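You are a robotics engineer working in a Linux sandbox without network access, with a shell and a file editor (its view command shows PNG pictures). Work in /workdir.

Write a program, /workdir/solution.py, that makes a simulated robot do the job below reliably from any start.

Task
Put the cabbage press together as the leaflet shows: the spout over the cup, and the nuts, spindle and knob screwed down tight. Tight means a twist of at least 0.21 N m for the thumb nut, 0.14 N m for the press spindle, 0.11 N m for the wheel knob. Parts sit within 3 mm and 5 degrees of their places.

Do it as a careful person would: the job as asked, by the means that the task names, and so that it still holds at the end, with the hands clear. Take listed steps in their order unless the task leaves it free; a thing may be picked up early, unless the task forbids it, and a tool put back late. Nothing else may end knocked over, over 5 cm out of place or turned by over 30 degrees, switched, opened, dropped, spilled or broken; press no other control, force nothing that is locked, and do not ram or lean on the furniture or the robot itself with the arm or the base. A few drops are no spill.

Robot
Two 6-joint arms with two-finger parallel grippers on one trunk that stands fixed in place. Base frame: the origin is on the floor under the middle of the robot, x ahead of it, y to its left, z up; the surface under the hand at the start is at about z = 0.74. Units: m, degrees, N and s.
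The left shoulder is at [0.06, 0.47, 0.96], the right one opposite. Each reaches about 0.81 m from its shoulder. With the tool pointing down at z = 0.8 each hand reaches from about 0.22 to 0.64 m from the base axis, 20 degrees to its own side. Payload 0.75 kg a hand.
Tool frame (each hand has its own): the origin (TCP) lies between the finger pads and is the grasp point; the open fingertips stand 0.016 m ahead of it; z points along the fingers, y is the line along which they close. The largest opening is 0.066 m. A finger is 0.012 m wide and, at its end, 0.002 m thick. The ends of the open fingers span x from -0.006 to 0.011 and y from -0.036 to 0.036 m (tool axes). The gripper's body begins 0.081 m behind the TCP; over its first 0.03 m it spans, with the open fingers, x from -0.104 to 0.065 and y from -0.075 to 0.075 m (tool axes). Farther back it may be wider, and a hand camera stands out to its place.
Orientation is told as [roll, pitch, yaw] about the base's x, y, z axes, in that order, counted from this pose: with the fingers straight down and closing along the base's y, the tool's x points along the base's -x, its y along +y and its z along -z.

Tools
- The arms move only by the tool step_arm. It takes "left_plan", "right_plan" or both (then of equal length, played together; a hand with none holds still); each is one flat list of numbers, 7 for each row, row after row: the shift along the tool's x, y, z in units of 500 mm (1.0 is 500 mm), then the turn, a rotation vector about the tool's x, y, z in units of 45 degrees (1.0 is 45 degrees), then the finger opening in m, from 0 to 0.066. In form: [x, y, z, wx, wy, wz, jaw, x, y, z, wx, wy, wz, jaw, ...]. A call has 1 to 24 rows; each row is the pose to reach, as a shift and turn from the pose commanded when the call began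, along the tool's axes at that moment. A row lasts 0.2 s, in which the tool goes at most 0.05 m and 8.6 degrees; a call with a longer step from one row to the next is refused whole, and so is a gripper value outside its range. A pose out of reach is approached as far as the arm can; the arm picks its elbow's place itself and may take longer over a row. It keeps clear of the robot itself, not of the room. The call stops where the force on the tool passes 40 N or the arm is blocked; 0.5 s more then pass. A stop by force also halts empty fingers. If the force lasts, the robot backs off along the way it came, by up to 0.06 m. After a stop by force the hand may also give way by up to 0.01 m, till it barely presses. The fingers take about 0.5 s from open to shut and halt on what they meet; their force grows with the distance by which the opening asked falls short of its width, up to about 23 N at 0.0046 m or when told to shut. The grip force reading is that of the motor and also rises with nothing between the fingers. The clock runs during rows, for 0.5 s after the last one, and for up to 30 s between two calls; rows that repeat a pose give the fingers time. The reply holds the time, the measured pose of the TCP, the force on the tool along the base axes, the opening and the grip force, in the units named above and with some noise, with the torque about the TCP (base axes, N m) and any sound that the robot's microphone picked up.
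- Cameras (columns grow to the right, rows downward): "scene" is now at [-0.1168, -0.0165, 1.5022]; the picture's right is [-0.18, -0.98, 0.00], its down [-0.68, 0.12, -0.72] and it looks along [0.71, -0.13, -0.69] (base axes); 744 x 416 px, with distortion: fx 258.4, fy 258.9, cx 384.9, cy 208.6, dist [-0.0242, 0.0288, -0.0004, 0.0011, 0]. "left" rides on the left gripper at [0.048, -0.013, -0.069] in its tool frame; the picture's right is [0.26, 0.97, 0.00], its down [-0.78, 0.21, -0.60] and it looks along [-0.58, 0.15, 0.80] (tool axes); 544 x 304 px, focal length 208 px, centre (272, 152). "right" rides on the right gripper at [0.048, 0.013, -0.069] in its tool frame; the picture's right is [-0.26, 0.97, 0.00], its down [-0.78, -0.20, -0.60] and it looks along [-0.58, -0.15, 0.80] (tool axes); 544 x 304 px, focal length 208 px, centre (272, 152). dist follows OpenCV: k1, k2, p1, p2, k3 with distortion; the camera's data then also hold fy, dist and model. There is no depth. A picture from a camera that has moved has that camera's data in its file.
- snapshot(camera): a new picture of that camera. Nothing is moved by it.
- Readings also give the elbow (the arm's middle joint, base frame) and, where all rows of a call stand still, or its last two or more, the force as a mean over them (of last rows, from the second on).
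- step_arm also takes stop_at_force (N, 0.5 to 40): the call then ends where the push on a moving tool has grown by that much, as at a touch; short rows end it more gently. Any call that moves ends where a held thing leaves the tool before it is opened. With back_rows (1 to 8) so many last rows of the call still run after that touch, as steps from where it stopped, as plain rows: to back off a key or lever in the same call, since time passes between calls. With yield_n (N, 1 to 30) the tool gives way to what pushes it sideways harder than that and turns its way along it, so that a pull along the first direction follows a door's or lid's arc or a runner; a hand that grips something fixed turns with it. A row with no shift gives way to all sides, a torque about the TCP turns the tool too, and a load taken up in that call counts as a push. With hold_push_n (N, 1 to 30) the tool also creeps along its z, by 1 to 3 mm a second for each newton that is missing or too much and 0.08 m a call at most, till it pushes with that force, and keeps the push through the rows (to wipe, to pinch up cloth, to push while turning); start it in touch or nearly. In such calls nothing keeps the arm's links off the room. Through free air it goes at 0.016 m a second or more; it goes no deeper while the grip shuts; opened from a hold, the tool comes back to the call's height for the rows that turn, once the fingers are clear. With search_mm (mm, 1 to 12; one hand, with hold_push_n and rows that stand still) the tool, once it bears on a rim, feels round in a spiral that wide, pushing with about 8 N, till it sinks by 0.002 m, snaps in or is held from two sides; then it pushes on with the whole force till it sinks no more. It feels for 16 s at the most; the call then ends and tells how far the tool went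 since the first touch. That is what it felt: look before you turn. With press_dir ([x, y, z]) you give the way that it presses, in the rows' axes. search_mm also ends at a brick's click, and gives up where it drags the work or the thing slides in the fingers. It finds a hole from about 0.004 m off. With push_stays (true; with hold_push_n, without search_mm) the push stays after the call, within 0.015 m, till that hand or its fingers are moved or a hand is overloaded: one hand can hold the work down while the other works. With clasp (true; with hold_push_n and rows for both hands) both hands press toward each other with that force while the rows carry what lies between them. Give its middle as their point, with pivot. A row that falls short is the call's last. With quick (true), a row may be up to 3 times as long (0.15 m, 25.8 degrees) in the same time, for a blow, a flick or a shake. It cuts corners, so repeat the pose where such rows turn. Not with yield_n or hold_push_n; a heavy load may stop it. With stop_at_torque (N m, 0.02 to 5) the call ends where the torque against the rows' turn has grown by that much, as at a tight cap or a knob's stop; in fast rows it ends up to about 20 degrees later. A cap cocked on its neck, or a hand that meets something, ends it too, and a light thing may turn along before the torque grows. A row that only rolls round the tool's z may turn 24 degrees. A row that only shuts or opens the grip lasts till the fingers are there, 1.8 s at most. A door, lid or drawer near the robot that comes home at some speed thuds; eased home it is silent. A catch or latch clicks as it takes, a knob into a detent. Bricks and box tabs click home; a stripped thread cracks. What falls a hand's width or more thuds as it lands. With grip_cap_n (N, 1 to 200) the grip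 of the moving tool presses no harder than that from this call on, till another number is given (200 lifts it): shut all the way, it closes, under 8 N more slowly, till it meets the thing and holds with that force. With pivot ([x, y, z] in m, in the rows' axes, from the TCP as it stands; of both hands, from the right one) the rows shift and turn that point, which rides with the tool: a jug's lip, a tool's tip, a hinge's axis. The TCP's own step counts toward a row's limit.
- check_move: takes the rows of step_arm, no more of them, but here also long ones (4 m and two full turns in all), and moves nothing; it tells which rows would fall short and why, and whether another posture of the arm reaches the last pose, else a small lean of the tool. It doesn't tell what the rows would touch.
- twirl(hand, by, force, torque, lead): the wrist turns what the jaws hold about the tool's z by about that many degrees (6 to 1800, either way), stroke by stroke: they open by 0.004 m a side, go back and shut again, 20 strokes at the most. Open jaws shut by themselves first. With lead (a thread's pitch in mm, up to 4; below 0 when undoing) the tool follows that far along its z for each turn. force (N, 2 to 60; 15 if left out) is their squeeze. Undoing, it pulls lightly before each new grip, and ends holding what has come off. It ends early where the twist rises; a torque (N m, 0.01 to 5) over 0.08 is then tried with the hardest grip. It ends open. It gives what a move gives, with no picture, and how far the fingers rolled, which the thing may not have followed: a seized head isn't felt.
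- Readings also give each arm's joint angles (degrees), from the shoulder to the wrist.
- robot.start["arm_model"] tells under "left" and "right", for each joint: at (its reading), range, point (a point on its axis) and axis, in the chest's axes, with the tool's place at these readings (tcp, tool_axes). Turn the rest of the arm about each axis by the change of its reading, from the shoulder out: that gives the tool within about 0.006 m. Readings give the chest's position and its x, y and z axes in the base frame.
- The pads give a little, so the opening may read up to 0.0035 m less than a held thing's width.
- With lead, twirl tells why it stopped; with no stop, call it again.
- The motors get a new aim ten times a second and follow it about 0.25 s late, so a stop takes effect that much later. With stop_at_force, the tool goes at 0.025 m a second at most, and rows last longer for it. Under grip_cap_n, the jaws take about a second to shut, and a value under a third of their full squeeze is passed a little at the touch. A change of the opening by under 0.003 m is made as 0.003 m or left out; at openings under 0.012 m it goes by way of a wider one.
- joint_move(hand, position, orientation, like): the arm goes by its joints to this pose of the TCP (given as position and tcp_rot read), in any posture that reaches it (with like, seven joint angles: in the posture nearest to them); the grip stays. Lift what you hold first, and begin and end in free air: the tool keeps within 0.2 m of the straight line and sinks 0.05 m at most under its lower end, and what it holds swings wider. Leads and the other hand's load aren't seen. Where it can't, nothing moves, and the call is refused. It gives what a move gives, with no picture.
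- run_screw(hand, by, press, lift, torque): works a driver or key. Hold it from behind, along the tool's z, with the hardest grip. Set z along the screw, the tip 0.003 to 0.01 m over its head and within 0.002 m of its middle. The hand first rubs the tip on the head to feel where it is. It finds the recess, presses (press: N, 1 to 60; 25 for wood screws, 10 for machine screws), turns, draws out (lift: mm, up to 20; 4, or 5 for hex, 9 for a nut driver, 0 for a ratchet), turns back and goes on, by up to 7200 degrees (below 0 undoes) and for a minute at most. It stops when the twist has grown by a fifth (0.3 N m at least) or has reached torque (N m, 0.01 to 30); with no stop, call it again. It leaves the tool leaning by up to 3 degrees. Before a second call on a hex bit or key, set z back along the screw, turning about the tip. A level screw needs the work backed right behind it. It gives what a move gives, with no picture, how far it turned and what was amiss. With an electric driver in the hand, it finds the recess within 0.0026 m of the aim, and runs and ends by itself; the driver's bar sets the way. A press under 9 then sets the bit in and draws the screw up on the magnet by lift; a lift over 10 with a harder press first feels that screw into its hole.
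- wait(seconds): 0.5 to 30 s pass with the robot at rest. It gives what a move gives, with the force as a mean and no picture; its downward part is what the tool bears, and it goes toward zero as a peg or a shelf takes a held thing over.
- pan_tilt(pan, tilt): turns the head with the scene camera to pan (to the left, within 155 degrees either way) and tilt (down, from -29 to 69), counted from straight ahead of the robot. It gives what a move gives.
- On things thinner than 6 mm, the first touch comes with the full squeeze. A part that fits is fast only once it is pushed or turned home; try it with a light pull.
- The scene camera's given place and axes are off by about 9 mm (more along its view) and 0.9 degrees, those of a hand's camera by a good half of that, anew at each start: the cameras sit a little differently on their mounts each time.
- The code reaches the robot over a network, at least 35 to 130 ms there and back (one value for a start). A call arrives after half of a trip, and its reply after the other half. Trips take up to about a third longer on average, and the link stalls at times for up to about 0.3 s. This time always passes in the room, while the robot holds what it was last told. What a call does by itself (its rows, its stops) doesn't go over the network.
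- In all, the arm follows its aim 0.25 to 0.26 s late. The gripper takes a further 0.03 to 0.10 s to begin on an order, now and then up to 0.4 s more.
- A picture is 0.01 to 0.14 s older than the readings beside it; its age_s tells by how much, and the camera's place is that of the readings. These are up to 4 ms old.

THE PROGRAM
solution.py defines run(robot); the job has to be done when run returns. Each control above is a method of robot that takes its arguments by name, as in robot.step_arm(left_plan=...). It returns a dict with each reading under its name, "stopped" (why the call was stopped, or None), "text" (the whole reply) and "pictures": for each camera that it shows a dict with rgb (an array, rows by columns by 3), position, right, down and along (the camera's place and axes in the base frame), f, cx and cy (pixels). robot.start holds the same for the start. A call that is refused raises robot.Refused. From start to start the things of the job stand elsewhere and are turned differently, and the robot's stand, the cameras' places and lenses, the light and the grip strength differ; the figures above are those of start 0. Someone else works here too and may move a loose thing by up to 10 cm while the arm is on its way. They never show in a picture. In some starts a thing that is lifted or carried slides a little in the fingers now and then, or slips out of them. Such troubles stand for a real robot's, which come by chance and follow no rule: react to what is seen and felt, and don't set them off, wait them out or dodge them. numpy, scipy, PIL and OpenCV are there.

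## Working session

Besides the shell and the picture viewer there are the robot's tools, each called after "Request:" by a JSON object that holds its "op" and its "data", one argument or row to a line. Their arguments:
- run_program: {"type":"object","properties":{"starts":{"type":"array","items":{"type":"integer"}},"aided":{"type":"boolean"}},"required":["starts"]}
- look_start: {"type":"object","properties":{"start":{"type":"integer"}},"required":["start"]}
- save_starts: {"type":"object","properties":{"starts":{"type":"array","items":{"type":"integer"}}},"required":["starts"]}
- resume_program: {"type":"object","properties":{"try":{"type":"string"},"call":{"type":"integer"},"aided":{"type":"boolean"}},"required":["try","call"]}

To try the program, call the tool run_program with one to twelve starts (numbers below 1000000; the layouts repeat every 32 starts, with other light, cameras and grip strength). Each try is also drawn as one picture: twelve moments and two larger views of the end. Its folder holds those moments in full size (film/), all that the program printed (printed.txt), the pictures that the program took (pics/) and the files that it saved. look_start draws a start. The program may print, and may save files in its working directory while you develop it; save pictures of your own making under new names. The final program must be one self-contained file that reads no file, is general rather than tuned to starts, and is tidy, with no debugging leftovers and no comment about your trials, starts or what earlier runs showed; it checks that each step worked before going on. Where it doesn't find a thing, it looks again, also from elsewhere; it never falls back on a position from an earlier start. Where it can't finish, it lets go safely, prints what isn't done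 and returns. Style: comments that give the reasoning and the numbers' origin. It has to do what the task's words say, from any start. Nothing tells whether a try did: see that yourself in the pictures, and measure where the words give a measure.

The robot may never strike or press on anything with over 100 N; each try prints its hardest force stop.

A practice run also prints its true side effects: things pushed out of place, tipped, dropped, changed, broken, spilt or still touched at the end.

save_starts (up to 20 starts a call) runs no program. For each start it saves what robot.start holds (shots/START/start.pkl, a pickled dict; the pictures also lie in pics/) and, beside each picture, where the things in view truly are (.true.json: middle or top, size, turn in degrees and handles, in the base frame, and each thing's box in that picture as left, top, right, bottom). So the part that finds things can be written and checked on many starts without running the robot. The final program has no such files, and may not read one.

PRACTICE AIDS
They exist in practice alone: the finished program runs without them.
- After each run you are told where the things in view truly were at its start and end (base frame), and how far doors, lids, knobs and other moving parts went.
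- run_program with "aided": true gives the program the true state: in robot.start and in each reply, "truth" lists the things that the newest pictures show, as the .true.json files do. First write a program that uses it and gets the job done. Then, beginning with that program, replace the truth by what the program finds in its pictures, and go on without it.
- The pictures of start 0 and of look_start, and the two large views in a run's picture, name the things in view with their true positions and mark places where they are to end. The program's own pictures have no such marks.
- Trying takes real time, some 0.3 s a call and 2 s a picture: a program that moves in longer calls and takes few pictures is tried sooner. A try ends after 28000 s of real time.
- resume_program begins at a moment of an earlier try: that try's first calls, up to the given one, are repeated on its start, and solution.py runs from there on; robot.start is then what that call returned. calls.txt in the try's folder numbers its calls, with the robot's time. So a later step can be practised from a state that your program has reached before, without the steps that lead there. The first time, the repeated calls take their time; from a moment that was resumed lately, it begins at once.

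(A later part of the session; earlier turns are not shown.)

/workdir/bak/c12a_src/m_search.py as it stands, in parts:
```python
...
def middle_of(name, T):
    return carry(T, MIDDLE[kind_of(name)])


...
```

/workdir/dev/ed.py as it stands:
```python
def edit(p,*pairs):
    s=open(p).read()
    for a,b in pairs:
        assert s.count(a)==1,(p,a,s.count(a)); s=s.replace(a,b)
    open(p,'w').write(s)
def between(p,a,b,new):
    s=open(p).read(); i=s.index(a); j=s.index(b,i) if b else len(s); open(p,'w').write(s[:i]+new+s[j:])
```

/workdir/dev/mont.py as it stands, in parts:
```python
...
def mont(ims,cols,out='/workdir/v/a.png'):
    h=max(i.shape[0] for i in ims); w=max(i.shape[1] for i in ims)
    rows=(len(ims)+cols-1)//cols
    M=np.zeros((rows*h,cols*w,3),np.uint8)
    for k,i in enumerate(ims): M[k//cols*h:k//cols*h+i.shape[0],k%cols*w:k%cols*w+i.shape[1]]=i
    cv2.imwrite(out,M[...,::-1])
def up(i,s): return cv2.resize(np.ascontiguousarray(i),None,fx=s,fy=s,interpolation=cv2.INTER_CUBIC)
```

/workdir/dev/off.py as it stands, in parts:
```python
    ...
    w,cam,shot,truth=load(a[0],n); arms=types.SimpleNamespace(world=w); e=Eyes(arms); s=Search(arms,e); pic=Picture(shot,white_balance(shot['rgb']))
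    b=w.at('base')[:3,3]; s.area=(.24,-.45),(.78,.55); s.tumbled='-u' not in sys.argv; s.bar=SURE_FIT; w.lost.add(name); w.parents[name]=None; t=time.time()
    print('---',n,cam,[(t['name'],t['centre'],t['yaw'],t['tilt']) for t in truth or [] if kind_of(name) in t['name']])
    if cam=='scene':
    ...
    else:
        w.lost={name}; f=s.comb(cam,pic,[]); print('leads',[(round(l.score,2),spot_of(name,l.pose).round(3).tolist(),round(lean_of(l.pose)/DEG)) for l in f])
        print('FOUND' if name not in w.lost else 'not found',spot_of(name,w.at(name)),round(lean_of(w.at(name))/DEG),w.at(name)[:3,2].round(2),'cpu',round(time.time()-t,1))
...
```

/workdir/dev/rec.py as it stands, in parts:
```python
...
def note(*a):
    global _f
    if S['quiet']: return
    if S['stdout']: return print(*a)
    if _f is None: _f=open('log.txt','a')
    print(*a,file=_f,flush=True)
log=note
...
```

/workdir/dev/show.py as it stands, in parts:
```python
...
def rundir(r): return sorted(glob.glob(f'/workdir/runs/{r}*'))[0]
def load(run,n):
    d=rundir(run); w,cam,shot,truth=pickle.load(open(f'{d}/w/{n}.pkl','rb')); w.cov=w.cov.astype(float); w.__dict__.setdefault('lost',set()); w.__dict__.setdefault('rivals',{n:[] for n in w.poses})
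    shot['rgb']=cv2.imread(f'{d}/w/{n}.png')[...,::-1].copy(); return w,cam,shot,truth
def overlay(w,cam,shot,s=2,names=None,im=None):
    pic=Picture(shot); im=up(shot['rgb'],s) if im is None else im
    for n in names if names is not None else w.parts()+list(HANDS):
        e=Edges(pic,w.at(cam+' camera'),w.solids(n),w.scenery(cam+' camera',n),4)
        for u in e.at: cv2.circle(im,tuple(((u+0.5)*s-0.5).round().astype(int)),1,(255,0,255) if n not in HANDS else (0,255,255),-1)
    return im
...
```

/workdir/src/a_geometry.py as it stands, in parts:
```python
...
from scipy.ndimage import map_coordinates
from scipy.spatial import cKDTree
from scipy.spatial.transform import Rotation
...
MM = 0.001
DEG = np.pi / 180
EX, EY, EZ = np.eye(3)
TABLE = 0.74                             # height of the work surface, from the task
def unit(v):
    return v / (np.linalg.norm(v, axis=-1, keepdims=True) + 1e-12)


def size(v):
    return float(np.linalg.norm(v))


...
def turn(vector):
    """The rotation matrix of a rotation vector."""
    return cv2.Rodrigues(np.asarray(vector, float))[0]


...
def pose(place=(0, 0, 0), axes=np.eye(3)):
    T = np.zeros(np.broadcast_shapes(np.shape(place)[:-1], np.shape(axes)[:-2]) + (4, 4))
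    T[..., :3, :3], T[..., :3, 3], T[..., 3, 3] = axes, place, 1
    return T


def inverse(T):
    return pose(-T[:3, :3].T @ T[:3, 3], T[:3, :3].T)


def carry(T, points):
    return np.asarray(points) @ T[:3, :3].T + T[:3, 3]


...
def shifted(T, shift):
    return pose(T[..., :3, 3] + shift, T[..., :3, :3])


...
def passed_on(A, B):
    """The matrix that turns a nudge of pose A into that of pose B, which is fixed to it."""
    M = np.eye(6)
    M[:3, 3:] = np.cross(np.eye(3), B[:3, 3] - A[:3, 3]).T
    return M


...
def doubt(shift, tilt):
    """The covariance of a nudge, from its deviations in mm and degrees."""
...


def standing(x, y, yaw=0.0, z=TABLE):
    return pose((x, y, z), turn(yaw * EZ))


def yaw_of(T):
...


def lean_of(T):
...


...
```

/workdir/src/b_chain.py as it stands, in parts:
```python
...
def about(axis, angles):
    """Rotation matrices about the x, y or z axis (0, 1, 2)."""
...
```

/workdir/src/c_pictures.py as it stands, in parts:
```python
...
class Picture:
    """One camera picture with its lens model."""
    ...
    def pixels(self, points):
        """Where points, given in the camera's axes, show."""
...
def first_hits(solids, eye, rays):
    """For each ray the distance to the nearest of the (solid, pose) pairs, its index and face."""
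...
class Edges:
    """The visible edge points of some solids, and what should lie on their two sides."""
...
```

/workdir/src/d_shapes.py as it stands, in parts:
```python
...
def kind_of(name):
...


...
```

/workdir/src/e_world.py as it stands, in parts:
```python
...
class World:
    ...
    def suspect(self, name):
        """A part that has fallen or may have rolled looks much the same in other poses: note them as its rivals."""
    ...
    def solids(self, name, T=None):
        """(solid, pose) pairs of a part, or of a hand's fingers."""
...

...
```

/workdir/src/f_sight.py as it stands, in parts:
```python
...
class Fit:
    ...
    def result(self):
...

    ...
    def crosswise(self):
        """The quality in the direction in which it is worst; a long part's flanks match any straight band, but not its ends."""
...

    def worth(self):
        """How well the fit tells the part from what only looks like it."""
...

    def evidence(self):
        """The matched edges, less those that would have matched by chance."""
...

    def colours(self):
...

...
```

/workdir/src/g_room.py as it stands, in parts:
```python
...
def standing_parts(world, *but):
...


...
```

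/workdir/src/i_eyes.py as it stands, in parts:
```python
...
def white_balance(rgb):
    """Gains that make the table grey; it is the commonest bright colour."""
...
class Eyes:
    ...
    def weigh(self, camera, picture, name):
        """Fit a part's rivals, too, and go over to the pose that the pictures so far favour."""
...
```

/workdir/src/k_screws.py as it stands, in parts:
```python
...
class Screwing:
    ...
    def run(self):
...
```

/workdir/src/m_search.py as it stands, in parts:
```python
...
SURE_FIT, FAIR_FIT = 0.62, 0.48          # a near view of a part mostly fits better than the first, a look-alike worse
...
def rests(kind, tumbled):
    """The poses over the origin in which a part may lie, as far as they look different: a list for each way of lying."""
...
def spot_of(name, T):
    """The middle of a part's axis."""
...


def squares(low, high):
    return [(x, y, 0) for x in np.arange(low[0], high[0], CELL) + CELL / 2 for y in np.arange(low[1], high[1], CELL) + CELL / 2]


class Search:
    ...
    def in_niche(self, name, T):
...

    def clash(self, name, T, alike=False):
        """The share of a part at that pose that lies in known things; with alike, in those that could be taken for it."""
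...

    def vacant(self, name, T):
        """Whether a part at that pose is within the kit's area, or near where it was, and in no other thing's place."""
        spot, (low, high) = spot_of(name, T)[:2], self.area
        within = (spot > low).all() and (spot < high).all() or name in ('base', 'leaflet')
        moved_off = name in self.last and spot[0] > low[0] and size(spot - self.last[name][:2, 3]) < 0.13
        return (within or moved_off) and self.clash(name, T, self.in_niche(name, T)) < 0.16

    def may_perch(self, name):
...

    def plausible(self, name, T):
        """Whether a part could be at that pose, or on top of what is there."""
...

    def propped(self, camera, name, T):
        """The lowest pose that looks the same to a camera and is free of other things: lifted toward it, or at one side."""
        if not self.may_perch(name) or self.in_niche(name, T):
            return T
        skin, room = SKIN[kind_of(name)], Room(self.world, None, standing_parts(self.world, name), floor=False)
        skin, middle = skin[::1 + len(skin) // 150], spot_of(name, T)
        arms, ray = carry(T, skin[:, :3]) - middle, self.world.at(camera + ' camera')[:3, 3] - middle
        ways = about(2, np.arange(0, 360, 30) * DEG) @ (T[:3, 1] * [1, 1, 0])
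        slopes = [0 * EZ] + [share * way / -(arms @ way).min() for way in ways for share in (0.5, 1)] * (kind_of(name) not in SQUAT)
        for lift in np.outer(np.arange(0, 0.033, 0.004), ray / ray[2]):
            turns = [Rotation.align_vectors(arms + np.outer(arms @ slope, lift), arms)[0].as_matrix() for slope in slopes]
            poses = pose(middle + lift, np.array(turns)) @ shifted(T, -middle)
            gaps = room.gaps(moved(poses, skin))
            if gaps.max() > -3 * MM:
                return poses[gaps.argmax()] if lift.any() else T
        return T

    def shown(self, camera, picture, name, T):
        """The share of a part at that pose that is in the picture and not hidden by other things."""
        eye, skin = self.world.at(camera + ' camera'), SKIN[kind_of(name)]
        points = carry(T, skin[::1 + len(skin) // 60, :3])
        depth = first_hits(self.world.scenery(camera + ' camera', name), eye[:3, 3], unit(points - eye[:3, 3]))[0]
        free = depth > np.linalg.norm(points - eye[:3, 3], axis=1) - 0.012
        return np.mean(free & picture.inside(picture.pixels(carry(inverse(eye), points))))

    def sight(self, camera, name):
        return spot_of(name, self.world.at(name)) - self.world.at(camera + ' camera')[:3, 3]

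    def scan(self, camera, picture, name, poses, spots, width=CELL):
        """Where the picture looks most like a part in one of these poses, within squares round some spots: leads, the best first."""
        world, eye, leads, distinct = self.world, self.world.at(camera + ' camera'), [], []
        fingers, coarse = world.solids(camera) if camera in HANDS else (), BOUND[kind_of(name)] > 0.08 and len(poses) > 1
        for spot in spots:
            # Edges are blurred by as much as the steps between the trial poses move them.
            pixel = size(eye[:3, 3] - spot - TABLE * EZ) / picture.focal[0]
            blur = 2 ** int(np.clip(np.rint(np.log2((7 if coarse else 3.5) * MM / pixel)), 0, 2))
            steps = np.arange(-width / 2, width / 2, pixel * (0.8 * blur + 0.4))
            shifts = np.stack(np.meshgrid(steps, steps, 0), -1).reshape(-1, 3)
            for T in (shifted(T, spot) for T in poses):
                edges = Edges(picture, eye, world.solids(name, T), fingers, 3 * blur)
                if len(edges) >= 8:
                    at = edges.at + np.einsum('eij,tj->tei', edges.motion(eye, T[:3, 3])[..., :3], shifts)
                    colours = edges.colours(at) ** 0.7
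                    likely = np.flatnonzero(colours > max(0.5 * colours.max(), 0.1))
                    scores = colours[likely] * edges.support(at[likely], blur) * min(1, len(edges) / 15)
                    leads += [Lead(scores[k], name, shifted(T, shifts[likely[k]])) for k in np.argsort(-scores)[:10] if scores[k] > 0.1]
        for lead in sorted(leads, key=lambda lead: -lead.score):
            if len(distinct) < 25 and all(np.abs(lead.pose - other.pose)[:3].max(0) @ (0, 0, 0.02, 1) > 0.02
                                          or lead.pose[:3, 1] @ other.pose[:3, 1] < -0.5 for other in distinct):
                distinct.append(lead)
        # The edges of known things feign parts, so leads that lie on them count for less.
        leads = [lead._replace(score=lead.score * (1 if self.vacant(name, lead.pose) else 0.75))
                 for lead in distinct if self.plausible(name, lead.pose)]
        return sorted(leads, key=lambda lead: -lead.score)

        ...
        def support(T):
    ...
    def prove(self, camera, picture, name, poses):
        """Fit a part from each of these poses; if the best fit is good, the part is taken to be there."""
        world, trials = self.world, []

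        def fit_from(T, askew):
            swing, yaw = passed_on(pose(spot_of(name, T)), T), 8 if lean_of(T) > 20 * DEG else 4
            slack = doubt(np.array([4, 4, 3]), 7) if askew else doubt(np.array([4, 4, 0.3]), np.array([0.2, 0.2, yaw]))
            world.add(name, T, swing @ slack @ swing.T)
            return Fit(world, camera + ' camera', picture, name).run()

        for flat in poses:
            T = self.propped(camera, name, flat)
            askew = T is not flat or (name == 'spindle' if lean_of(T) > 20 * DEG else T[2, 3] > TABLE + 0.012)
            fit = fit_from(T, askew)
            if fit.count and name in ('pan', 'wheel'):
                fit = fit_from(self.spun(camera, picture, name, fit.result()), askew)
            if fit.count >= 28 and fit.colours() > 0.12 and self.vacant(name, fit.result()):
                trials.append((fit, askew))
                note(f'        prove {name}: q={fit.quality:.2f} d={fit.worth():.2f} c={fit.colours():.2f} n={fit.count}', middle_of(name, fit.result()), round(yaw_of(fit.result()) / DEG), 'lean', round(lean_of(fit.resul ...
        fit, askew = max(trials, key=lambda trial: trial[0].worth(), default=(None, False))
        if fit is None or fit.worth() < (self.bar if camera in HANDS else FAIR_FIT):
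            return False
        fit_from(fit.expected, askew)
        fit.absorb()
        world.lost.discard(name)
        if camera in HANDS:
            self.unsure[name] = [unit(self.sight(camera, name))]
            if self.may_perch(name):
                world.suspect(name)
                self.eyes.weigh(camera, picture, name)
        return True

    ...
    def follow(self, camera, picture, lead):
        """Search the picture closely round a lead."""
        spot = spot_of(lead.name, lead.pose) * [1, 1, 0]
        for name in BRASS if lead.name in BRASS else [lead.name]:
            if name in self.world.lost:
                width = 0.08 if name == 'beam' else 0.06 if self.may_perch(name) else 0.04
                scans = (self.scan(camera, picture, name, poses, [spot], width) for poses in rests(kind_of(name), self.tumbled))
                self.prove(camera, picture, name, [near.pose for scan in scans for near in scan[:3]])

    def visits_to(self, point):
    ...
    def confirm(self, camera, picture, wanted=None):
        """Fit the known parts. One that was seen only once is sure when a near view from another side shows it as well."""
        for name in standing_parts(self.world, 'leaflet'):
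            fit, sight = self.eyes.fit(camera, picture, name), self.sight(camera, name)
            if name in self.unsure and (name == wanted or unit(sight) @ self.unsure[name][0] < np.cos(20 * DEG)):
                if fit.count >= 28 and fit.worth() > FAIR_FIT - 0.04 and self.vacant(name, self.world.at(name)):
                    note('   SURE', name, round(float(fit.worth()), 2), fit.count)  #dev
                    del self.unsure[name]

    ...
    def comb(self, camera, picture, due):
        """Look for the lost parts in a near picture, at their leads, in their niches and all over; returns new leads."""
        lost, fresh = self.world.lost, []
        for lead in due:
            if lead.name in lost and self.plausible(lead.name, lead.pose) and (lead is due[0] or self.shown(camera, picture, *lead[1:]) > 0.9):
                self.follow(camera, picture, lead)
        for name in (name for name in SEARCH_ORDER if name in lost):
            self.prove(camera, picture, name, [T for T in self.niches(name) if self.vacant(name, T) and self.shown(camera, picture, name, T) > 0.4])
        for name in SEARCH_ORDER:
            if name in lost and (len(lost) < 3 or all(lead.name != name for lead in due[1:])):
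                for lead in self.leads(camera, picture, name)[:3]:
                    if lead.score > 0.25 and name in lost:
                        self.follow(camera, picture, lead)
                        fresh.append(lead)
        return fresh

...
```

```bash
cd /workdir/dev; export OMP_NUM_THREADS=1 OPENBLAS_NUM_THREADS=1; cat > /tmp/d2.py <<'EOF'
import sys,types; sys.path[:0]=['/workdir/dev','/workdir/src']
from show import *
from m_search import *
name='sleeve right'; ims=[]
for n in (262,264):
    w,cam,shot,truth=load('057_start179',n); arms=types.SimpleNamespace(world=w); e=Eyes(arms); s=Search(arms,e); pic=Picture(shot,white_balance(shot['rgb']))
    s.area=(.24,-.45),(.78,.55); s.tumbled=True; s.bar=SURE_FIT; w.lost={name}; w.parents[name]=None
    L=s.scan(cam,pic,name,rests('sleeve',True)[1],[(.54,-.14,0)],.06)
    print([(round(l.score,2),spot_of(name,l.pose).round(3).tolist(),round(np.degrees(np.arctan2(l.pose[1,2],l.pose[0,2])))) for l in L[:6]])
    eye=w.at(cam+' camera')
    for l in L[:2]:
        E=Edges(pic,eye,w.solids(name,l.pose),(),3); print(len(E),[round(float(E.support(E.at,b)),2) for b in (1,2,4)],E.colours(E.at))
    s.prove(cam,pic,name,[l.pose for l in L[:3]])
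    w.add(name,L[0].pose,doubt(1,1)); w.lost=set()
    im=overlay(w,cam,shot,3); ims.append(im[450:900,1500:2232] if n==262 else im[:450,200:932])
mont(ims,2)
EOF
python3 /tmp/d2.py
```

```text
[(np.float64(0.31), [0.541, -0.151, 0.75], 40), (np.float64(0.29), [0.526, -0.135, 0.75], 30), (np.float64(0.29), [0.51, -0.139, 0.75], 20), (np.float64(0.27), [0.529, -0.135, 0.75], 10), (np.float64(0.25), [0.541, -0.116, 0.75], 60), (np.float64(0.24), [0.51, -0.127, 0.75], 0)]
33 [0.46, 0.34, 0.25] 0.56489396
37 [0.52, 0.56, 0.44] 0.58676726
        prove sleeve right: q=0.81 d=0.74 c=0.47 n=36 [ 0.528 -0.136  0.757] -131 lean 99 x 0.49 askew
[(np.float64(0.4), [0.54, -0.129, 0.75], 20), (np.float64(0.31), [0.535, -0.137, 0.75], 30), (np.float64(0.28), [0.535, -0.148, 0.75], 40), (np.float64(0.27), [0.543, -0.126, 0.75], 0), (np.float64(0.26), [0.54, -0.134, 0.75], 170), (np.float64(0.24), [0.557, -0.167, 0.75], 140)]
70 [0.51, 0.62, 0.73] 0.66571164
71 [0.45, 0.54, 0.56] 0.68433833
```

View /workdir/v/a.png

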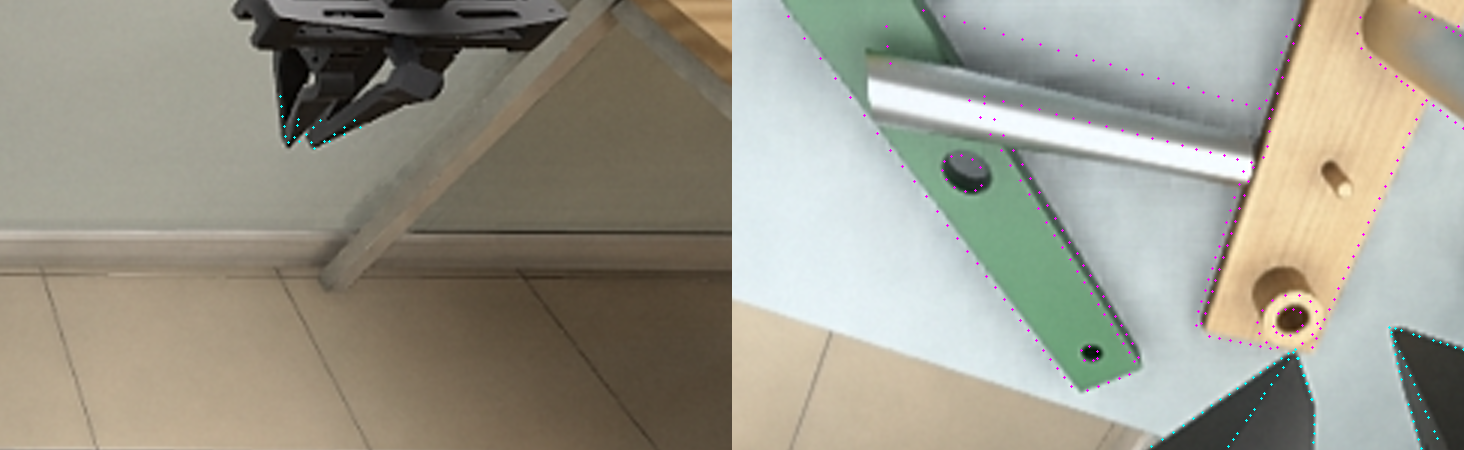

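```bash
cd /workdir/dev; export OMP_NUM_THREADS=1 OPENBLAS_NUM_THREADS=1; cat > /tmp/d2.py <<'EOF'
import sys,types; sys.path[:0]=['/workdir/dev','/workdir/src']
from show import *
from m_search import *
name='sleeve right'; ims=[]
for n in (264,):
    w,cam,shot,truth=load('057_start179',n); arms=types.SimpleNamespace(world=w); e=Eyes(arms); s=Search(arms,e); pic=Picture(shot,white_balance(shot['rgb']))
    s.area=(.24,-.45),(.78,.55); s.tumbled=True; s.bar=SURE_FIT; w.lost={name}; w.parents[name]=None
    s.confirm(cam,pic)
    L=s.scan(cam,pic,name,rests('sleeve',True)[1],[(.54,-.14,0)],.06)
    eye=w.at(cam+' camera')
    def go(T,sig,ang):
        swing=passed_on(pose(spot_of(name,T)),T); w.add(name,T,swing@doubt(np.array([sig,sig,3]),ang)@swing.T); f=Fit(w,cam+' camera',pic,name).run(); R=f.result()
        print('  ',sig,'q',round(f.quality,2),'w',round(f.worth(),2),'ev',round(f.evidence(),1),f.count,spot_of(name,R),R[:3,2].round(2),'clash',round(s.clash(name,R),2),'col',round(f.colours(),2),[round(float(f.shown.support(f.shown.at,b)),2) for b in (1,2)]); return R
    for l in L[:3]:
        T=s.propped(cam,name,l.pose); print(round(l.score,2),spot_of(name,l.pose),spot_of(name,T),T[:3,2].round(2))
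        for sig in (4,4,8,8): R=go(T,sig,7)
    print('true')
    for yaw in (16,20,24):
        ax=about(2,yaw*DEG)@about(1,100*DEG); T=pose(np.array([.539,-.141,.76])-ax@MIDDLE['sleeve'],ax); R=go(T,4,4)
    w.add(name,R,doubt(1,1)); w.lost=set()
    im=overlay(w,cam,shot,3); ims.append(im[:450,200:932])
mont(ims,1)
EOF
python3 /tmp/d2.py
```

```text
        fit base: out of sight
        fit board: ok  q=0.88 n=132 sur=6 step=[ 1.3  2.2 -0.1  0.2 -0.2  0.2]
        fit cup: out of sight
        fit sleeve left: ok  q=1.02 n=78 sur=0 step=[ 0.  -0.1  0.1 -0.  -0.   0. ]
        fit basket: out of sight
        fit spindle: out of sight
        fit nut left: out of sight
        fit pan: out of sight
        fit wheel: out of sight
        fit beam: ok  q=0.71 n=117 sur=3 step=[-0.6 -0.7  0.5 -0.1  0.1 -0. ]
        fit nut right: out of sight
        fit plunger: out of sight
        fit knob: out of sight
0.45 [ 0.537 -0.14   0.75 ] [ 0.537 -0.139  0.754] [0.94 0.34 0.  ]
   4 q 0.98 w 0.98 ev 20.9 66 [ 0.538 -0.141  0.755] [ 0.91  0.42 -0.01] clash 0.22 col 0.49 [0.59, 0.61]
   4 q 0.99 w 0.99 ev 20.5 64 [ 0.538 -0.141  0.755] [ 0.91  0.42 -0.  ] clash 0.22 col 0.49 [0.6, 0.61]
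   8 q 0.99 w 0.98 ev 18.8 59 [ 0.537 -0.142  0.754] [0.91 0.42 0.  ] clash 0.22 col 0.43 [0.61, 0.62]
   8 q 0.96 w 0.96 ev 20.5 67 [ 0.537 -0.141  0.755] [0.9  0.43 0.01] clash 0.22 col 0.48 [0.58, 0.59]
0.35 [ 0.535 -0.132  0.75 ] [ 0.534 -0.131  0.754] [0.98 0.17 0.  ]
   4 q 0.85 w 0.82 ev 17.4 69 [ 0.534 -0.132  0.755] [ 0.93  0.36 -0.06] clash 0.08 col 0.26 [0.42, 0.48]
   4 q 0.87 w 0.85 ev 17.9 69 [ 0.535 -0.132  0.754] [ 0.93  0.37 -0.05] clash 0.13 col 0.2 [0.42, 0.48]
   8 q 0.82 w 0.82 ev 14.6 62 [ 0.537 -0.141  0.755] [ 0.91  0.42 -0.03] clash 0.22 col 0.44 [0.6, 0.62]
   8 q 0.94 w 0.94 ev 19.5 66 [ 0.538 -0.141  0.755] [ 0.91  0.42 -0.05] clash 0.15 col 0.51 [0.59, 0.61]
0.31 [ 0.532 -0.14   0.75 ] [ 0.531 -0.139  0.754] [0.77 0.64 0.  ]
   4 q 1.05 w 1.05 ev 20.0 57 [ 0.537 -0.142  0.756] [0.89 0.45 0.09] clash 0.2 col 0.71 [0.61, 0.63]
   4 q 0.9 w 0.63 ev 14.3 52 [ 0.536 -0.142  0.754] [0.88 0.46 0.11] clash 0.17 col 0.7 [0.6, 0.62]
   8 q 1.06 w 0.72 ev 17.8 50 [ 0.537 -0.142  0.754] [0.89 0.44 0.1 ] clash 0.17 col 0.72 [0.66, 0.65]
   8 q 0.96 w 0.82 ev 16.7 55 [ 0.537 -0.141  0.755] [0.89 0.45 0.07] clash 0.22 col 0.72 [0.63, 0.63]
true
   4 q 1.02 w 1.02 ev 25.5 76 [ 0.538 -0.14   0.76 ] [ 0.92  0.36 -0.17] clash 0.02 col 0.51 [0.54, 0.56]
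   4 q 1.02 w 1.02 ev 25.3 76 [ 0.538 -0.14   0.76 ] [ 0.92  0.37 -0.16] clash 0.03 col 0.53 [0.55, 0.57]
   4 q 0.99 w 0.99 ev 24.2 76 [ 0.538 -0.14   0.76 ] [ 0.91  0.37 -0.16] clash 0.03 col 0.53 [0.57, 0.58]
```

View /workdir/v/a.png

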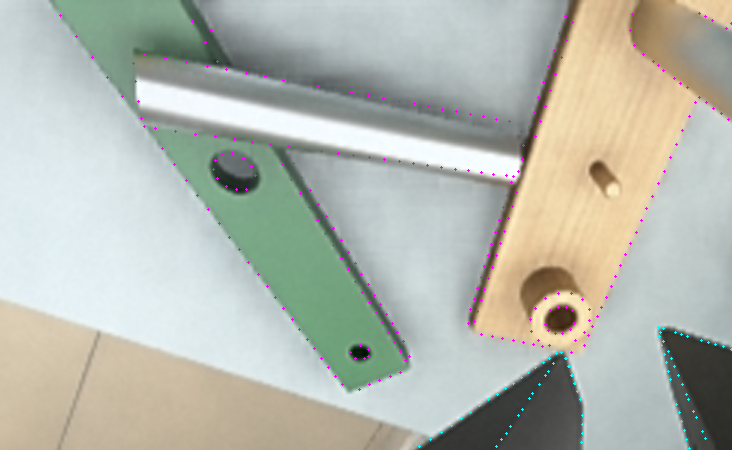

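```bash
cd /workdir/src; export OMP_NUM_THREADS=1 OPENBLAS_NUM_THREADS=1; sed -n 1,18p a_geometry.py; cat > /tmp/e8.py <<'EOF'
import sys; sys.path.insert(0,'/workdir/dev')
from ed import *
p='/workdir/src/m_search.py'
between(p,"    def propped(self","    def shown(self",'''    def propped(self, camera, name, T):
        """The pose that looks much the same to a camera, but rests on the low things under it with its middle as low as can be."""
        world, kind, middle = self.world, kind_of(name), spot_of(name, T)
        steps = np.arange(-BOUND[kind], BOUND[kind], 3 * MM)
        arms = np.stack(np.meshgrid(steps, steps, 0), -1).reshape(-1, 3)
        bottoms = levels(world.solids(name, T), middle + arms, -1)
        arms, bottoms = arms[np.isfinite(bottoms)], bottoms[np.isfinite(bottoms)]
        ways = np.array([] if kind in SQUAT else [unit(T[:3, 2] * [1, 1, 0])] if lean_of(T) > 20 * DEG else [EX, EY]).reshape(-1, 3)
        solids = [pair for other in standing_parts(world, name) for pair in world.solids(other)]
        ray, lift = -self.sight(camera, name, T), 0
        for _ in range(3):
            tops = levels(solids, middle + arms + lift * ray / ray[2], 1)
            needs = np.where(tops < TABLE + 0.04, np.maximum(tops, TABLE), TABLE) - bottoms
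            lift, *slopes = linprog(np.eye(1 + len(ways))[0], -np.c_[np.ones(len(arms)), arms @ ways.T], -needs, bounds=(-0.6, 0.6)).x
        return pose(middle + lift * ray / ray[2], turn(np.cross(np.arctan(slopes) @ ways, EZ))) @ shifted(T, -middle)

    def bedded(self, camera, name, T):
        """The ways in which a part may lie that looks as at pose T: (pose, whether its lean and height are in doubt)."""
        ways = [(T, name == 'spindle' if lean_of(T) > 20 * DEG else T[2, 3] > TABLE + 0.012)]
        if self.may_perch(name) and not self.in_niche(name, T) and self.clash(name, T) > 0.02:
            ways = ways * self.vacant(name, T) + [(self.propped(camera, name, T), True)]
        return ways

''')
edit(p,("""def squares(low, high):""","""def levels(solids, spots, side):
    \"\"\"The heights at which solids are met over some spots, from above (side 1) or from below (-1).\"\"\"
    eye = spots.mean(0) + 20 * side * EZ
    return eye[2] - side * first_hits(solids, eye, unit(spots - eye))[0]


def squares(low, high):"""),
("""    def sight(self, camera, name):
        return spot_of(name, self.world.at(name)) - self.world.at(camera + ' camera')[:3, 3]
""","""    def sight(self, camera, name, T):
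        return unit(spot_of(name, T) - self.world.at(camera + ' camera')[:3, 3])

    def odds(self, name, T):
        \"\"\"The edges of known things feign parts, so a lead on them counts for less; so does one far from where the part was.\"\"\"
        far = size((spot_of(name, T) - self.last.get(name, T)[:3, 3])[:2]) if name in self.last else 0
        return (1 if self.vacant(name, T) else 0.8) * (0.6 + 0.4 * np.exp(-(far / 0.16) ** 2))
"""),
("""        # The edges of known things feign parts, so leads that lie on them count for less.
        leads = [lead._replace(score=lead.score * (1 if self.vacant(name, lead.pose) else 0.75))
                 for lead in distinct if self.plausible(name, lead.pose)]
""","""        leads = [lead._replace(score=lead.score * self.odds(*lead[1:])) for lead in distinct if self.plausible(*lead[1:])]
"""),
("""        for flat in poses:
            T = self.propped(camera, name, flat)
            askew = T is not flat or (name == 'spindle' if lean_of(T) > 20 * DEG else T[2, 3] > TABLE + 0.012)
""","""        for T, askew in [way for T in poses for way in self.bedded(camera, name, T)]:
"""),
("""            if fit.count >= 28 and fit.colours() > 0.12 and self.vacant(name, fit.result()):
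                trials.append((fit, askew))
                note(f'        prove {name}: q={fit.quality:.2f} d={fit.worth():.2f} c={fit.colours():.2f} n={fit.count}', middle_of(name, fit.result()), round(yaw_of(fit.result()) / DEG), 'lean', round(lean_of(fit.result()) / DEG), 'x', round(float(fit.crosswise()), 2), 'askew' * bool(askew))  #dev
        fit, askew = max(trials, key=lambda trial: trial[0].worth(), default=(None, False))
        if fit is None or fit.worth() < (self.bar if camera in HANDS else FAIR_FIT):
            return False
""","""            fit.count >= 28 and fit.worth() > 0.4 and note(f'        prove {name}: q={fit.quality:.2f} d={fit.worth():.2f} c={fit.colours():.2f} n={fit.count} ev={fit.evidence():.0f}', middle_of(name, fit.result()), round(yaw_of(fit.result()) / DEG), 'lean', round(lean_of(fit.result()) / DEG), 'x', round(float(fit.crosswise()), 2), 'askew' * bool(askew), 'CLASH' * (not self.vacant(name, fit.result())))  #dev
            if fit.count >= 28 and fit.worth() > (self.bar if camera in HANDS else FAIR_FIT) and fit.colours() > 0.12:
                trials += [(fit, askew)] * self.vacant(name, fit.result())
        if not trials:
            return False
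        fit, askew = max(trials, key=lambda trial: trial[0].evidence() * trial[0].worth() / trial[0].quality)
"""),
("self.unsure[name] = [unit(self.sight(camera, name))]","self.unsure[name] = [self.sight(camera, name, world.at(name))]"),
("fit, sight = self.eyes.fit(camera, picture, name), self.sight(camera, name)","fit, sight = self.eyes.fit(camera, picture, name), self.sight(camera, name, self.world.at(name))"),
("or unit(sight) @ self.unsure","or sight @ self.unsure"),
("        return (within or moved_off) and self.clash(name, T, self.in_niche(name, T)) < 0.16","        return bool((within or moved_off) and self.clash(name, T, self.in_niche(name, T)) < 0.16)"),
("""                for lead in self.leads(camera, picture, name)[:3]:
                    if lead.score > 0.25 and name in lost:""","""                for lead in self.leads(camera, picture, name)[:5 if len(lost) < 3 else 3]:
                    if lead.score > 0.22 and name in lost:"""))
edit('/workdir/src/a_geometry.py',("from scipy.spatial import cKDTree","from scipy.optimize import linprog\nfrom scipy.spatial import cKDTree"))
edit('/workdir/dev/off.py',("w.lost={name}; f=","w.lost={name}; S['quiet']=True; s.confirm(cam,pic); S['quiet']=False; f="),("t=time.time()\n","t=time.time(); s.last={name:last} if last is not None else {}\n"),("ims=[]\n","ims=[]\nlast=next((standing(*map(float,x[2:].split(','))) for x in sys.argv if x.startswith('-l')),None)\n"))
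EOF
python3 /tmp/e8.py; cd ../dev; python3 off.py 057_start179 sleeve_right 262 264 267 -l0.6,-0.11 2>&1 | sed 's/np.float64//g'| cut -c1-260
```

```text
from collections import namedtuple
from itertools import islice

import cv2
import numpy as np
from scipy.ndimage import map_coordinates
from scipy.spatial import cKDTree
from scipy.spatial.transform import Rotation

# ----------------------------------------------------------------------------
# Geometry. Lengths are in m, a pose is a 4 x 4 matrix in the robot's base frame.
# ----------------------------------------------------------------------------

MM = 0.001
DEG = np.pi / 180
EX, EY, EZ = np.eye(3)
TABLE = 0.74                             # height of the work surface, from the task

--- 262 scene [('column sleeve', [0.614, -0.05, 0.812], -75.0, 0), ('column sleeve', [0.539, -0.141, 0.76], -74.0, 80)]
[((0.35), [0.533, -0.131, 0.75], 90), ((0.34), [0.704, 0.035, 0.75], 90), ((0.33), [0.704, 0.014, 0.75], 90), ((0.28), [0.644, -0.052, 0.8], 0), ((0.24), [0.754, -0.091, 0.8], 0)]
--- 264 right [('column sleeve', [0.614, -0.05, 0.812], -75.0, 0), ('column sleeve', [0.539, -0.141, 0.76], -74.0, 80)]
        prove sleeve right: q=0.48 d=0.48 c=0.54 n=59 ev=5 [0.715 0.032 0.8  ] 0 lean 0 x 0.42  
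        prove sleeve right: q=1.15 d=0.43 c=0.29 n=33 ev=13 [0.721 0.008 0.75 ] 64 lean 90 x 0.18  CLASH
        prove sleeve right: q=1.00 d=0.86 c=0.73 n=57 ev=18 [ 0.539 -0.141  0.75 ] -94 lean 90 x 0.61  
        prove sleeve right: q=0.98 d=0.98 c=0.53 n=76 ev=24 [ 0.538 -0.139  0.761] -169 lean 98 x 0.88 askew 
        prove sleeve right: q=0.97 d=0.97 c=0.56 n=73 ev=22 [ 0.537 -0.14   0.759] -172 lean 98 x 0.76 askew 
        prove sleeve right: q=1.04 d=1.04 c=0.53 n=77 ev=27 [ 0.538 -0.14   0.76 ] 173 lean 100 x 0.91 askew 
leads [((0.39), [0.715, 0.009, 0.75], 90), ((0.33), [0.54, -0.133, 0.75], 90)]
FOUND [ 0.538 -0.14   0.76 ] 100 [ 0.92  0.36 -0.18] cpu 3.4
--- 267 right [('column sleeve', [0.614, -0.05, 0.812], -75.0, 0), ('column sleeve', [0.539, -0.141, 0.76], -74.0, 80)]
        prove sleeve right: q=0.52 d=0.52 c=0.78 n=30 ev=3 [ 0.541 -0.102  0.75 ] 171 lean 90 x 0.34  
        prove sleeve right: q=1.02 d=1.02 c=0.74 n=29 ev=10 [ 0.537 -0.124  0.75 ] 176 lean 90 x 0.81  
leads [((0.33), [0.54, -0.096, 0.75], 90)]
FOUND [ 0.537 -0.124  0.75 ] 90 [ 1.    0.03 -0.  ] cpu 5.8
```

```bash
cd /workdir/src; export OMP_NUM_THREADS=1 OPENBLAS_NUM_THREADS=1; python3 - <<'EOF'
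import sys; sys.path.insert(0,'/workdir/dev')
from ed import *
edit('/workdir/src/m_search.py',("""                self.prove(camera, picture, name, [near.pose for scan in scans for near in scan[:3]])
""","""                poses = [near.pose for scan in scans for near in scan[:3]]
                self.prove(camera, picture, name, [T for T in poses if self.bar < SURE_FIT or self.shown(camera, picture, name, T) > 0.5])
"""))
EOF
cd ../dev; python3 off.py 057_start177 nut_right 571 573 575 577 -l0.4,-0.2 2>&1 | sed 's/np.float64//g'| cut -c1-230
```

```text
--- 571 right [('thumb nut', [0.456, -0.001, 0.898], -170.0, 0), ('thumb nut', [0.394, -0.205, 0.747], -57.0, 180)]
        prove nut right: q=0.80 d=0.80 c=0.41 n=49 ev=22 [ 0.398 -0.208  0.745] 0 lean 0 x 0.75  
        prove nut right: q=0.45 d=0.45 c=0.21 n=58 ev=6 [ 0.392 -0.21   0.755] -156 lean 90 x 0.32  
        prove nut right: q=0.55 d=0.55 c=0.46 n=50 ev=10 [ 0.398 -0.216  0.755] -76 lean 90 x 0.5  
        prove nut right: q=0.62 d=0.62 c=0.36 n=69 ev=19 [ 0.399 -0.207  0.75 ] 180 lean 180 x 0.57  
        WAYS nut right [(0, 0.8, 0), (180, 0.59, -6), (90, 0.35, -22), (90, 0.34, -23), (90, 0.37, -21), (90, 0.4, -19), (90, 0.31, -23), (90, 0.37, -21), (90, 0.37, -21), (90, 0.44, -17), (90, 0.37, -21), (90, 0.36, -21), (90, 0.
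leads [((0.43), [0.399, -0.206, 0.75], 180)]
FOUND [ 0.398 -0.208  0.745] 0 [0. 0. 1.] cpu 3.9
--- 573 right [('thumb nut', [0.456, -0.001, 0.898], -170.0, 0), ('thumb nut', [0.394, -0.205, 0.747], -57.0, 180)]
leads []
not found [ 0.398 -0.207  0.745] 0 [ 0. -0.  1.] cpu 1.8
--- 575 right [('thumb nut', [0.456, -0.001, 0.898], -170.0, 0), ('thumb nut', [0.394, -0.205, 0.747], -57.0, 180)]
        prove nut right: q=0.71 d=0.71 c=0.66 n=93 ev=34 [ 0.398 -0.21   0.745] 0 lean 0 x 0.7  
        prove nut right: q=0.61 d=0.61 c=0.38 n=132 ev=34 [ 0.399 -0.207  0.75 ] 180 lean 180 x 0.6  
        WAYS nut right [(1, 0.76, -2), (180, 0.64, 0), (90, 0.26, -49), (90, 0.36, -39), (91, 0.43, -29), (91, 0.47, -24), (90, 0.33, -43), (90, 0.29, -46), (90, 0.34, -41), (90, 0.38, -37), (90, 0.39, -36), (90, 0.39, -36), (90, 
leads [((0.49), [0.395, -0.221, 0.755], 90)]
FOUND [ 0.398 -0.208  0.752] 180 [ 0.  0. -1.] cpu 5.8
--- 577 right [('thumb nut', [0.456, -0.001, 0.898], -170.0, 0), ('thumb nut', [0.394, -0.205, 0.747], -57.0, 180)]
        prove nut right: q=0.49 d=0.49 c=0.60 n=109 ev=16 [ 0.399 -0.21   0.746] 0 lean 0 x 0.39  
        prove nut right: q=0.62 d=0.62 c=0.48 n=147 ev=40 [ 0.399 -0.207  0.75 ] -180 lean 180 x 0.55  
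        prove nut right: q=0.50 d=0.50 c=0.61 n=109 ev=17 [ 0.398 -0.21   0.746] 0 lean 0 x 0.4  
        prove nut right: q=0.62 d=0.62 c=0.48 n=147 ev=40 [ 0.399 -0.207  0.75 ] -180 lean 180 x 0.55  
        prove nut right: q=0.49 d=0.49 c=0.60 n=109 ev=16 [ 0.399 -0.21   0.746] 0 lean 0 x 0.39  
        prove nut right: q=0.61 d=0.61 c=0.49 n=146 ev=39 [ 0.399 -0.207  0.75 ] 180 lean 180 x 0.54  
        prove nut right: q=0.50 d=0.50 c=0.60 n=109 ev=17 [ 0.398 -0.21   0.746] 0 lean 0 x 0.4  
        prove nut right: q=0.62 d=0.62 c=0.47 n=148 ev=40 [ 0.399 -0.207  0.75 ] 180 lean 180 x 0.55  
leads [((0.47), [0.401, -0.208, 0.75], 180), ((0.41), [0.394, -0.223, 0.755], 90), ((0.38), [0.403, -0.223, 0.755], 90), ((0.36), [0.399, -0.214, 0.745], 0), ((0.24), [0.61, -0.176, 0.755], 90)]
not found [ 0.398 -0.207  0.75 ] 180 [ 0.  0. -1.] cpu 9.2
```

View /workdir/v/a.png

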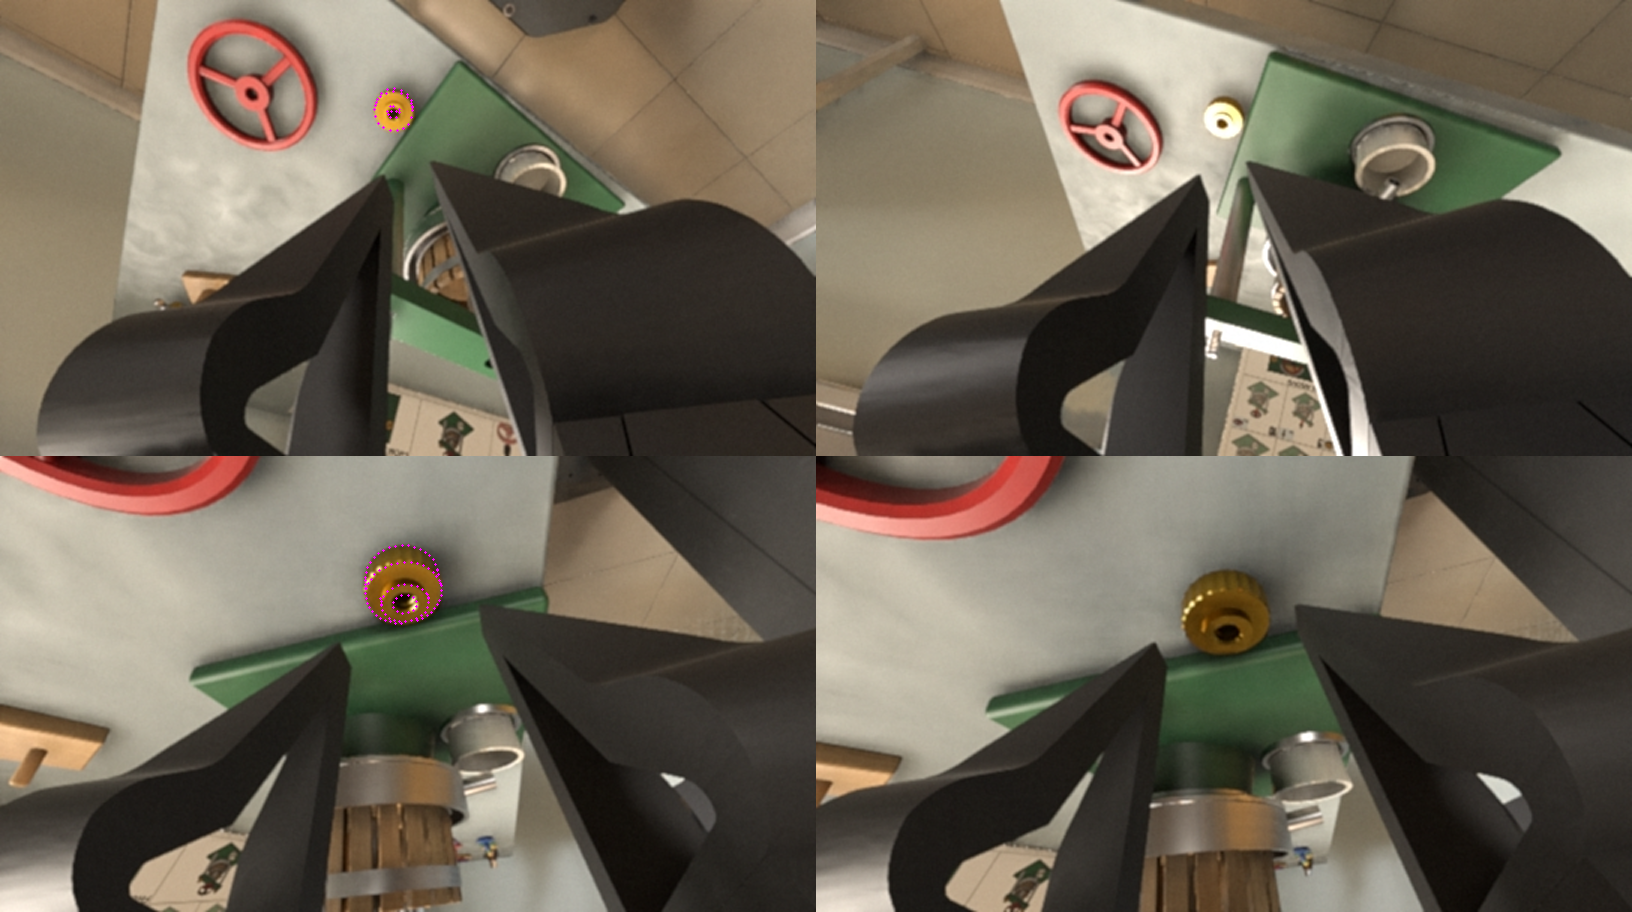

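```bash
cd /workdir/dev; export OMP_NUM_THREADS=1 OPENBLAS_NUM_THREADS=1; cat > riv.py <<'EOF'
import sys,types,re; from show import *
from m_search import *
S['quiet']=True
for s in sys.argv[2:]:
    run=f'{sys.argv[1]}_start{s}'; L=open(rundir(run)+'/log.txt').read().split('\n'); o=[]
    for k,l in enumerate(L):
        m=re.match(r'ACTION (put|relay) (nut \w+|knob|cup|spindle)',l)
        if not m: continue
        name=m[2]; ns=[]
        for x in L[k+1:]:
            if 'in hand' in x or 'TROUBLE' in x: break
            if p:=re.match(r' +#(\d+) picture',x): ns.append(int(p[1]))
        r=[]
        for n in ns[:3]:
            w,cam,shot,truth=load(run,n); pic=Picture(shot,white_balance(shot['rgb']))
            if w.parents[name]: continue
            e=Eyes(types.SimpleNamespace(world=w)); T=w.at(name); w.suspect(name)
            if not w.rivals[name]: continue
            e.weigh(cam,pic,name); sw=T[:3,2]@w.at(name)[:3,2]<.9
            lead=max([x for _,x in w.rivals[name]],default=-30); r.append(f"{'SW%d:'%round(lean_of(w.at(name))/DEG) if sw else ''}{lead:.0f}")
        o.append(f"{name[:3]}[{' '.join(r)}]")
    print(s,' '.join(o),flush=True)
EOF
(python3 riv.py 057 172 173 174 175 177 > /tmp/r1.txt 2>&1 &); python3 riv.py 057 178 179 180 181 182 183; sleep 5; cat /tmp/r1.txt
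```

```text
178 cup[-30 -30 -30] nut[-20 -30 -30] nut[-30 -15 -19] nut[-29 -20 -30] nut[-15 -20 -30] spi[0 -7 -2] spi[-8 -12] spi[SW100:-7 -11] spi[-24 -29 -30] spi[-12 -19 -30] kno[SW180:-4 SW180:-1 -4]
179 cup[-30 -30 -30]
180 cup[-30 -30 -30] spi[-13 -22 -30] nut[-20 -19 -25] nut[-13 -12 -10]
181 cup[-30 -30 -30] nut[-24 -25 -18] nut[-18 -26 -30] nut[SW90:-1 -13 -22] spi[-18 -16 -15] spi[-30 -28 -30] spi[] spi[SW61:-13 SW59:-16 SW69:-4] spi[-21 -28 -30] kno[SW180:-6 SW180:-5 SW180:-4]
182 cup[-30 -30 -30] nut[-12 -21 -17] nut[-30 -30 -21] nut[-18 -25 -30] nut[-17 -25 -23] spi[-24 -8 -16] spi[SW96:-11 SW94:-15 SW94:-1] spi[SW93:-4 SW91:-2 -1] spi[-20 -19 -18] kno[SW180:-4 SW180:-4 SW180:-3]
183 cup[-30 -30 -30] nut[-22 -19 -20] nut[-20 -30 -30]
172 cup[-30 -30 -30] nut[-21 -30 -21] nut[-16 -22 -30] nut[-13 -18 -24] spi[-30 -30 -30] spi[-24 -30 -25] kno[SW180:-7 SW180:-5 SW180:-4]
173 cup[-30 -30 -30] nut[-25 -30 -25] nut[-24 -19 -23] spi[-30 -30 -30] kno[SW180:-5 SW180:-6 SW180:-6]
174 cup[-30 -30 -30] nut[-16 -24 -21] nut[-23 -30 -17] nut[-27 -22 -30] spi[SW119:-7] spi[-16 -30 -30] spi[-25 -30 -25] kno[SW180:-14 SW180:-7 SW180:-5]
175 cup[-29 -30 -30] nut[-30 -30 -29] nut[-19 -19 -24] spi[-23 -19 -30] spi[-13 -14 -26] kno[SW180:-4 SW180:-3 -5]
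177 cup[-26 -30 -30] nut[-17 -21 -30] nut[-15 -30 -22] nut[-27 -20 -19] nut[-30 -30 -30] nut[SW179:-13 SW180:-21 -2] nut[SW179:-1 -9 -6]
```

```bash
cd /workdir/dev; export OMP_NUM_THREADS=1 OPENBLAS_NUM_THREADS=1; cat > /tmp/d3.py <<'EOF'
import sys,types,re; sys.path[:0]=['/workdir/dev','/workdir/src']
from show import *
from m_search import *
S['quiet']=True; ims=[]
for s,name,idx,j in ((172,'knob',0,1),(174,'knob',0,0),(181,'knob',0,2),(182,'spindle',1,1),(182,'spindle',2,0),(181,'spindle',3,1),(178,'spindle',2,0),(174,'spindle',0,0)):
    run=f'057_start{s}'; L=open(rundir(run)+'/log.txt').read().split('\n')
    k=[k for k,l in enumerate(L) if re.match(r'ACTION (put|relay) '+name,l)][idx]
    n=[int(p[1]) for x in L[k+1:k+60] if (p:=re.match(r' +#(\d+) picture',x))][j]
    w,cam,shot,truth=load(run,n); pic=Picture(shot,white_balance(shot['rgb'])); e=Eyes(types.SimpleNamespace(world=w))
    u=pic.pixels(carry(inverse(w.at(cam+' camera')),middle_of(name,w.at(name)))); h=36 if name=='knob' else 72; sc=288//(2*h)
    def crop(im): im=np.pad(im,((400,400),(400,400),(0,0))); x,y=(u*sc).astype(int)+400; return im[y-144:y+144,x-144:x+144].copy()
    w.suspect(name); e.weigh(cam,pic,name); e.fit(cam,pic,name)
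    ims+=[crop(up(np.clip((shot['rgb']/255)**(.55 if name=='knob' else 1)*255,0,255).astype(np.uint8),sc)),crop(overlay(w,cam,shot,sc,[name]))]
mont(ims,6)
EOF
python3 /tmp/d3.py
```

```text
(no output)
```

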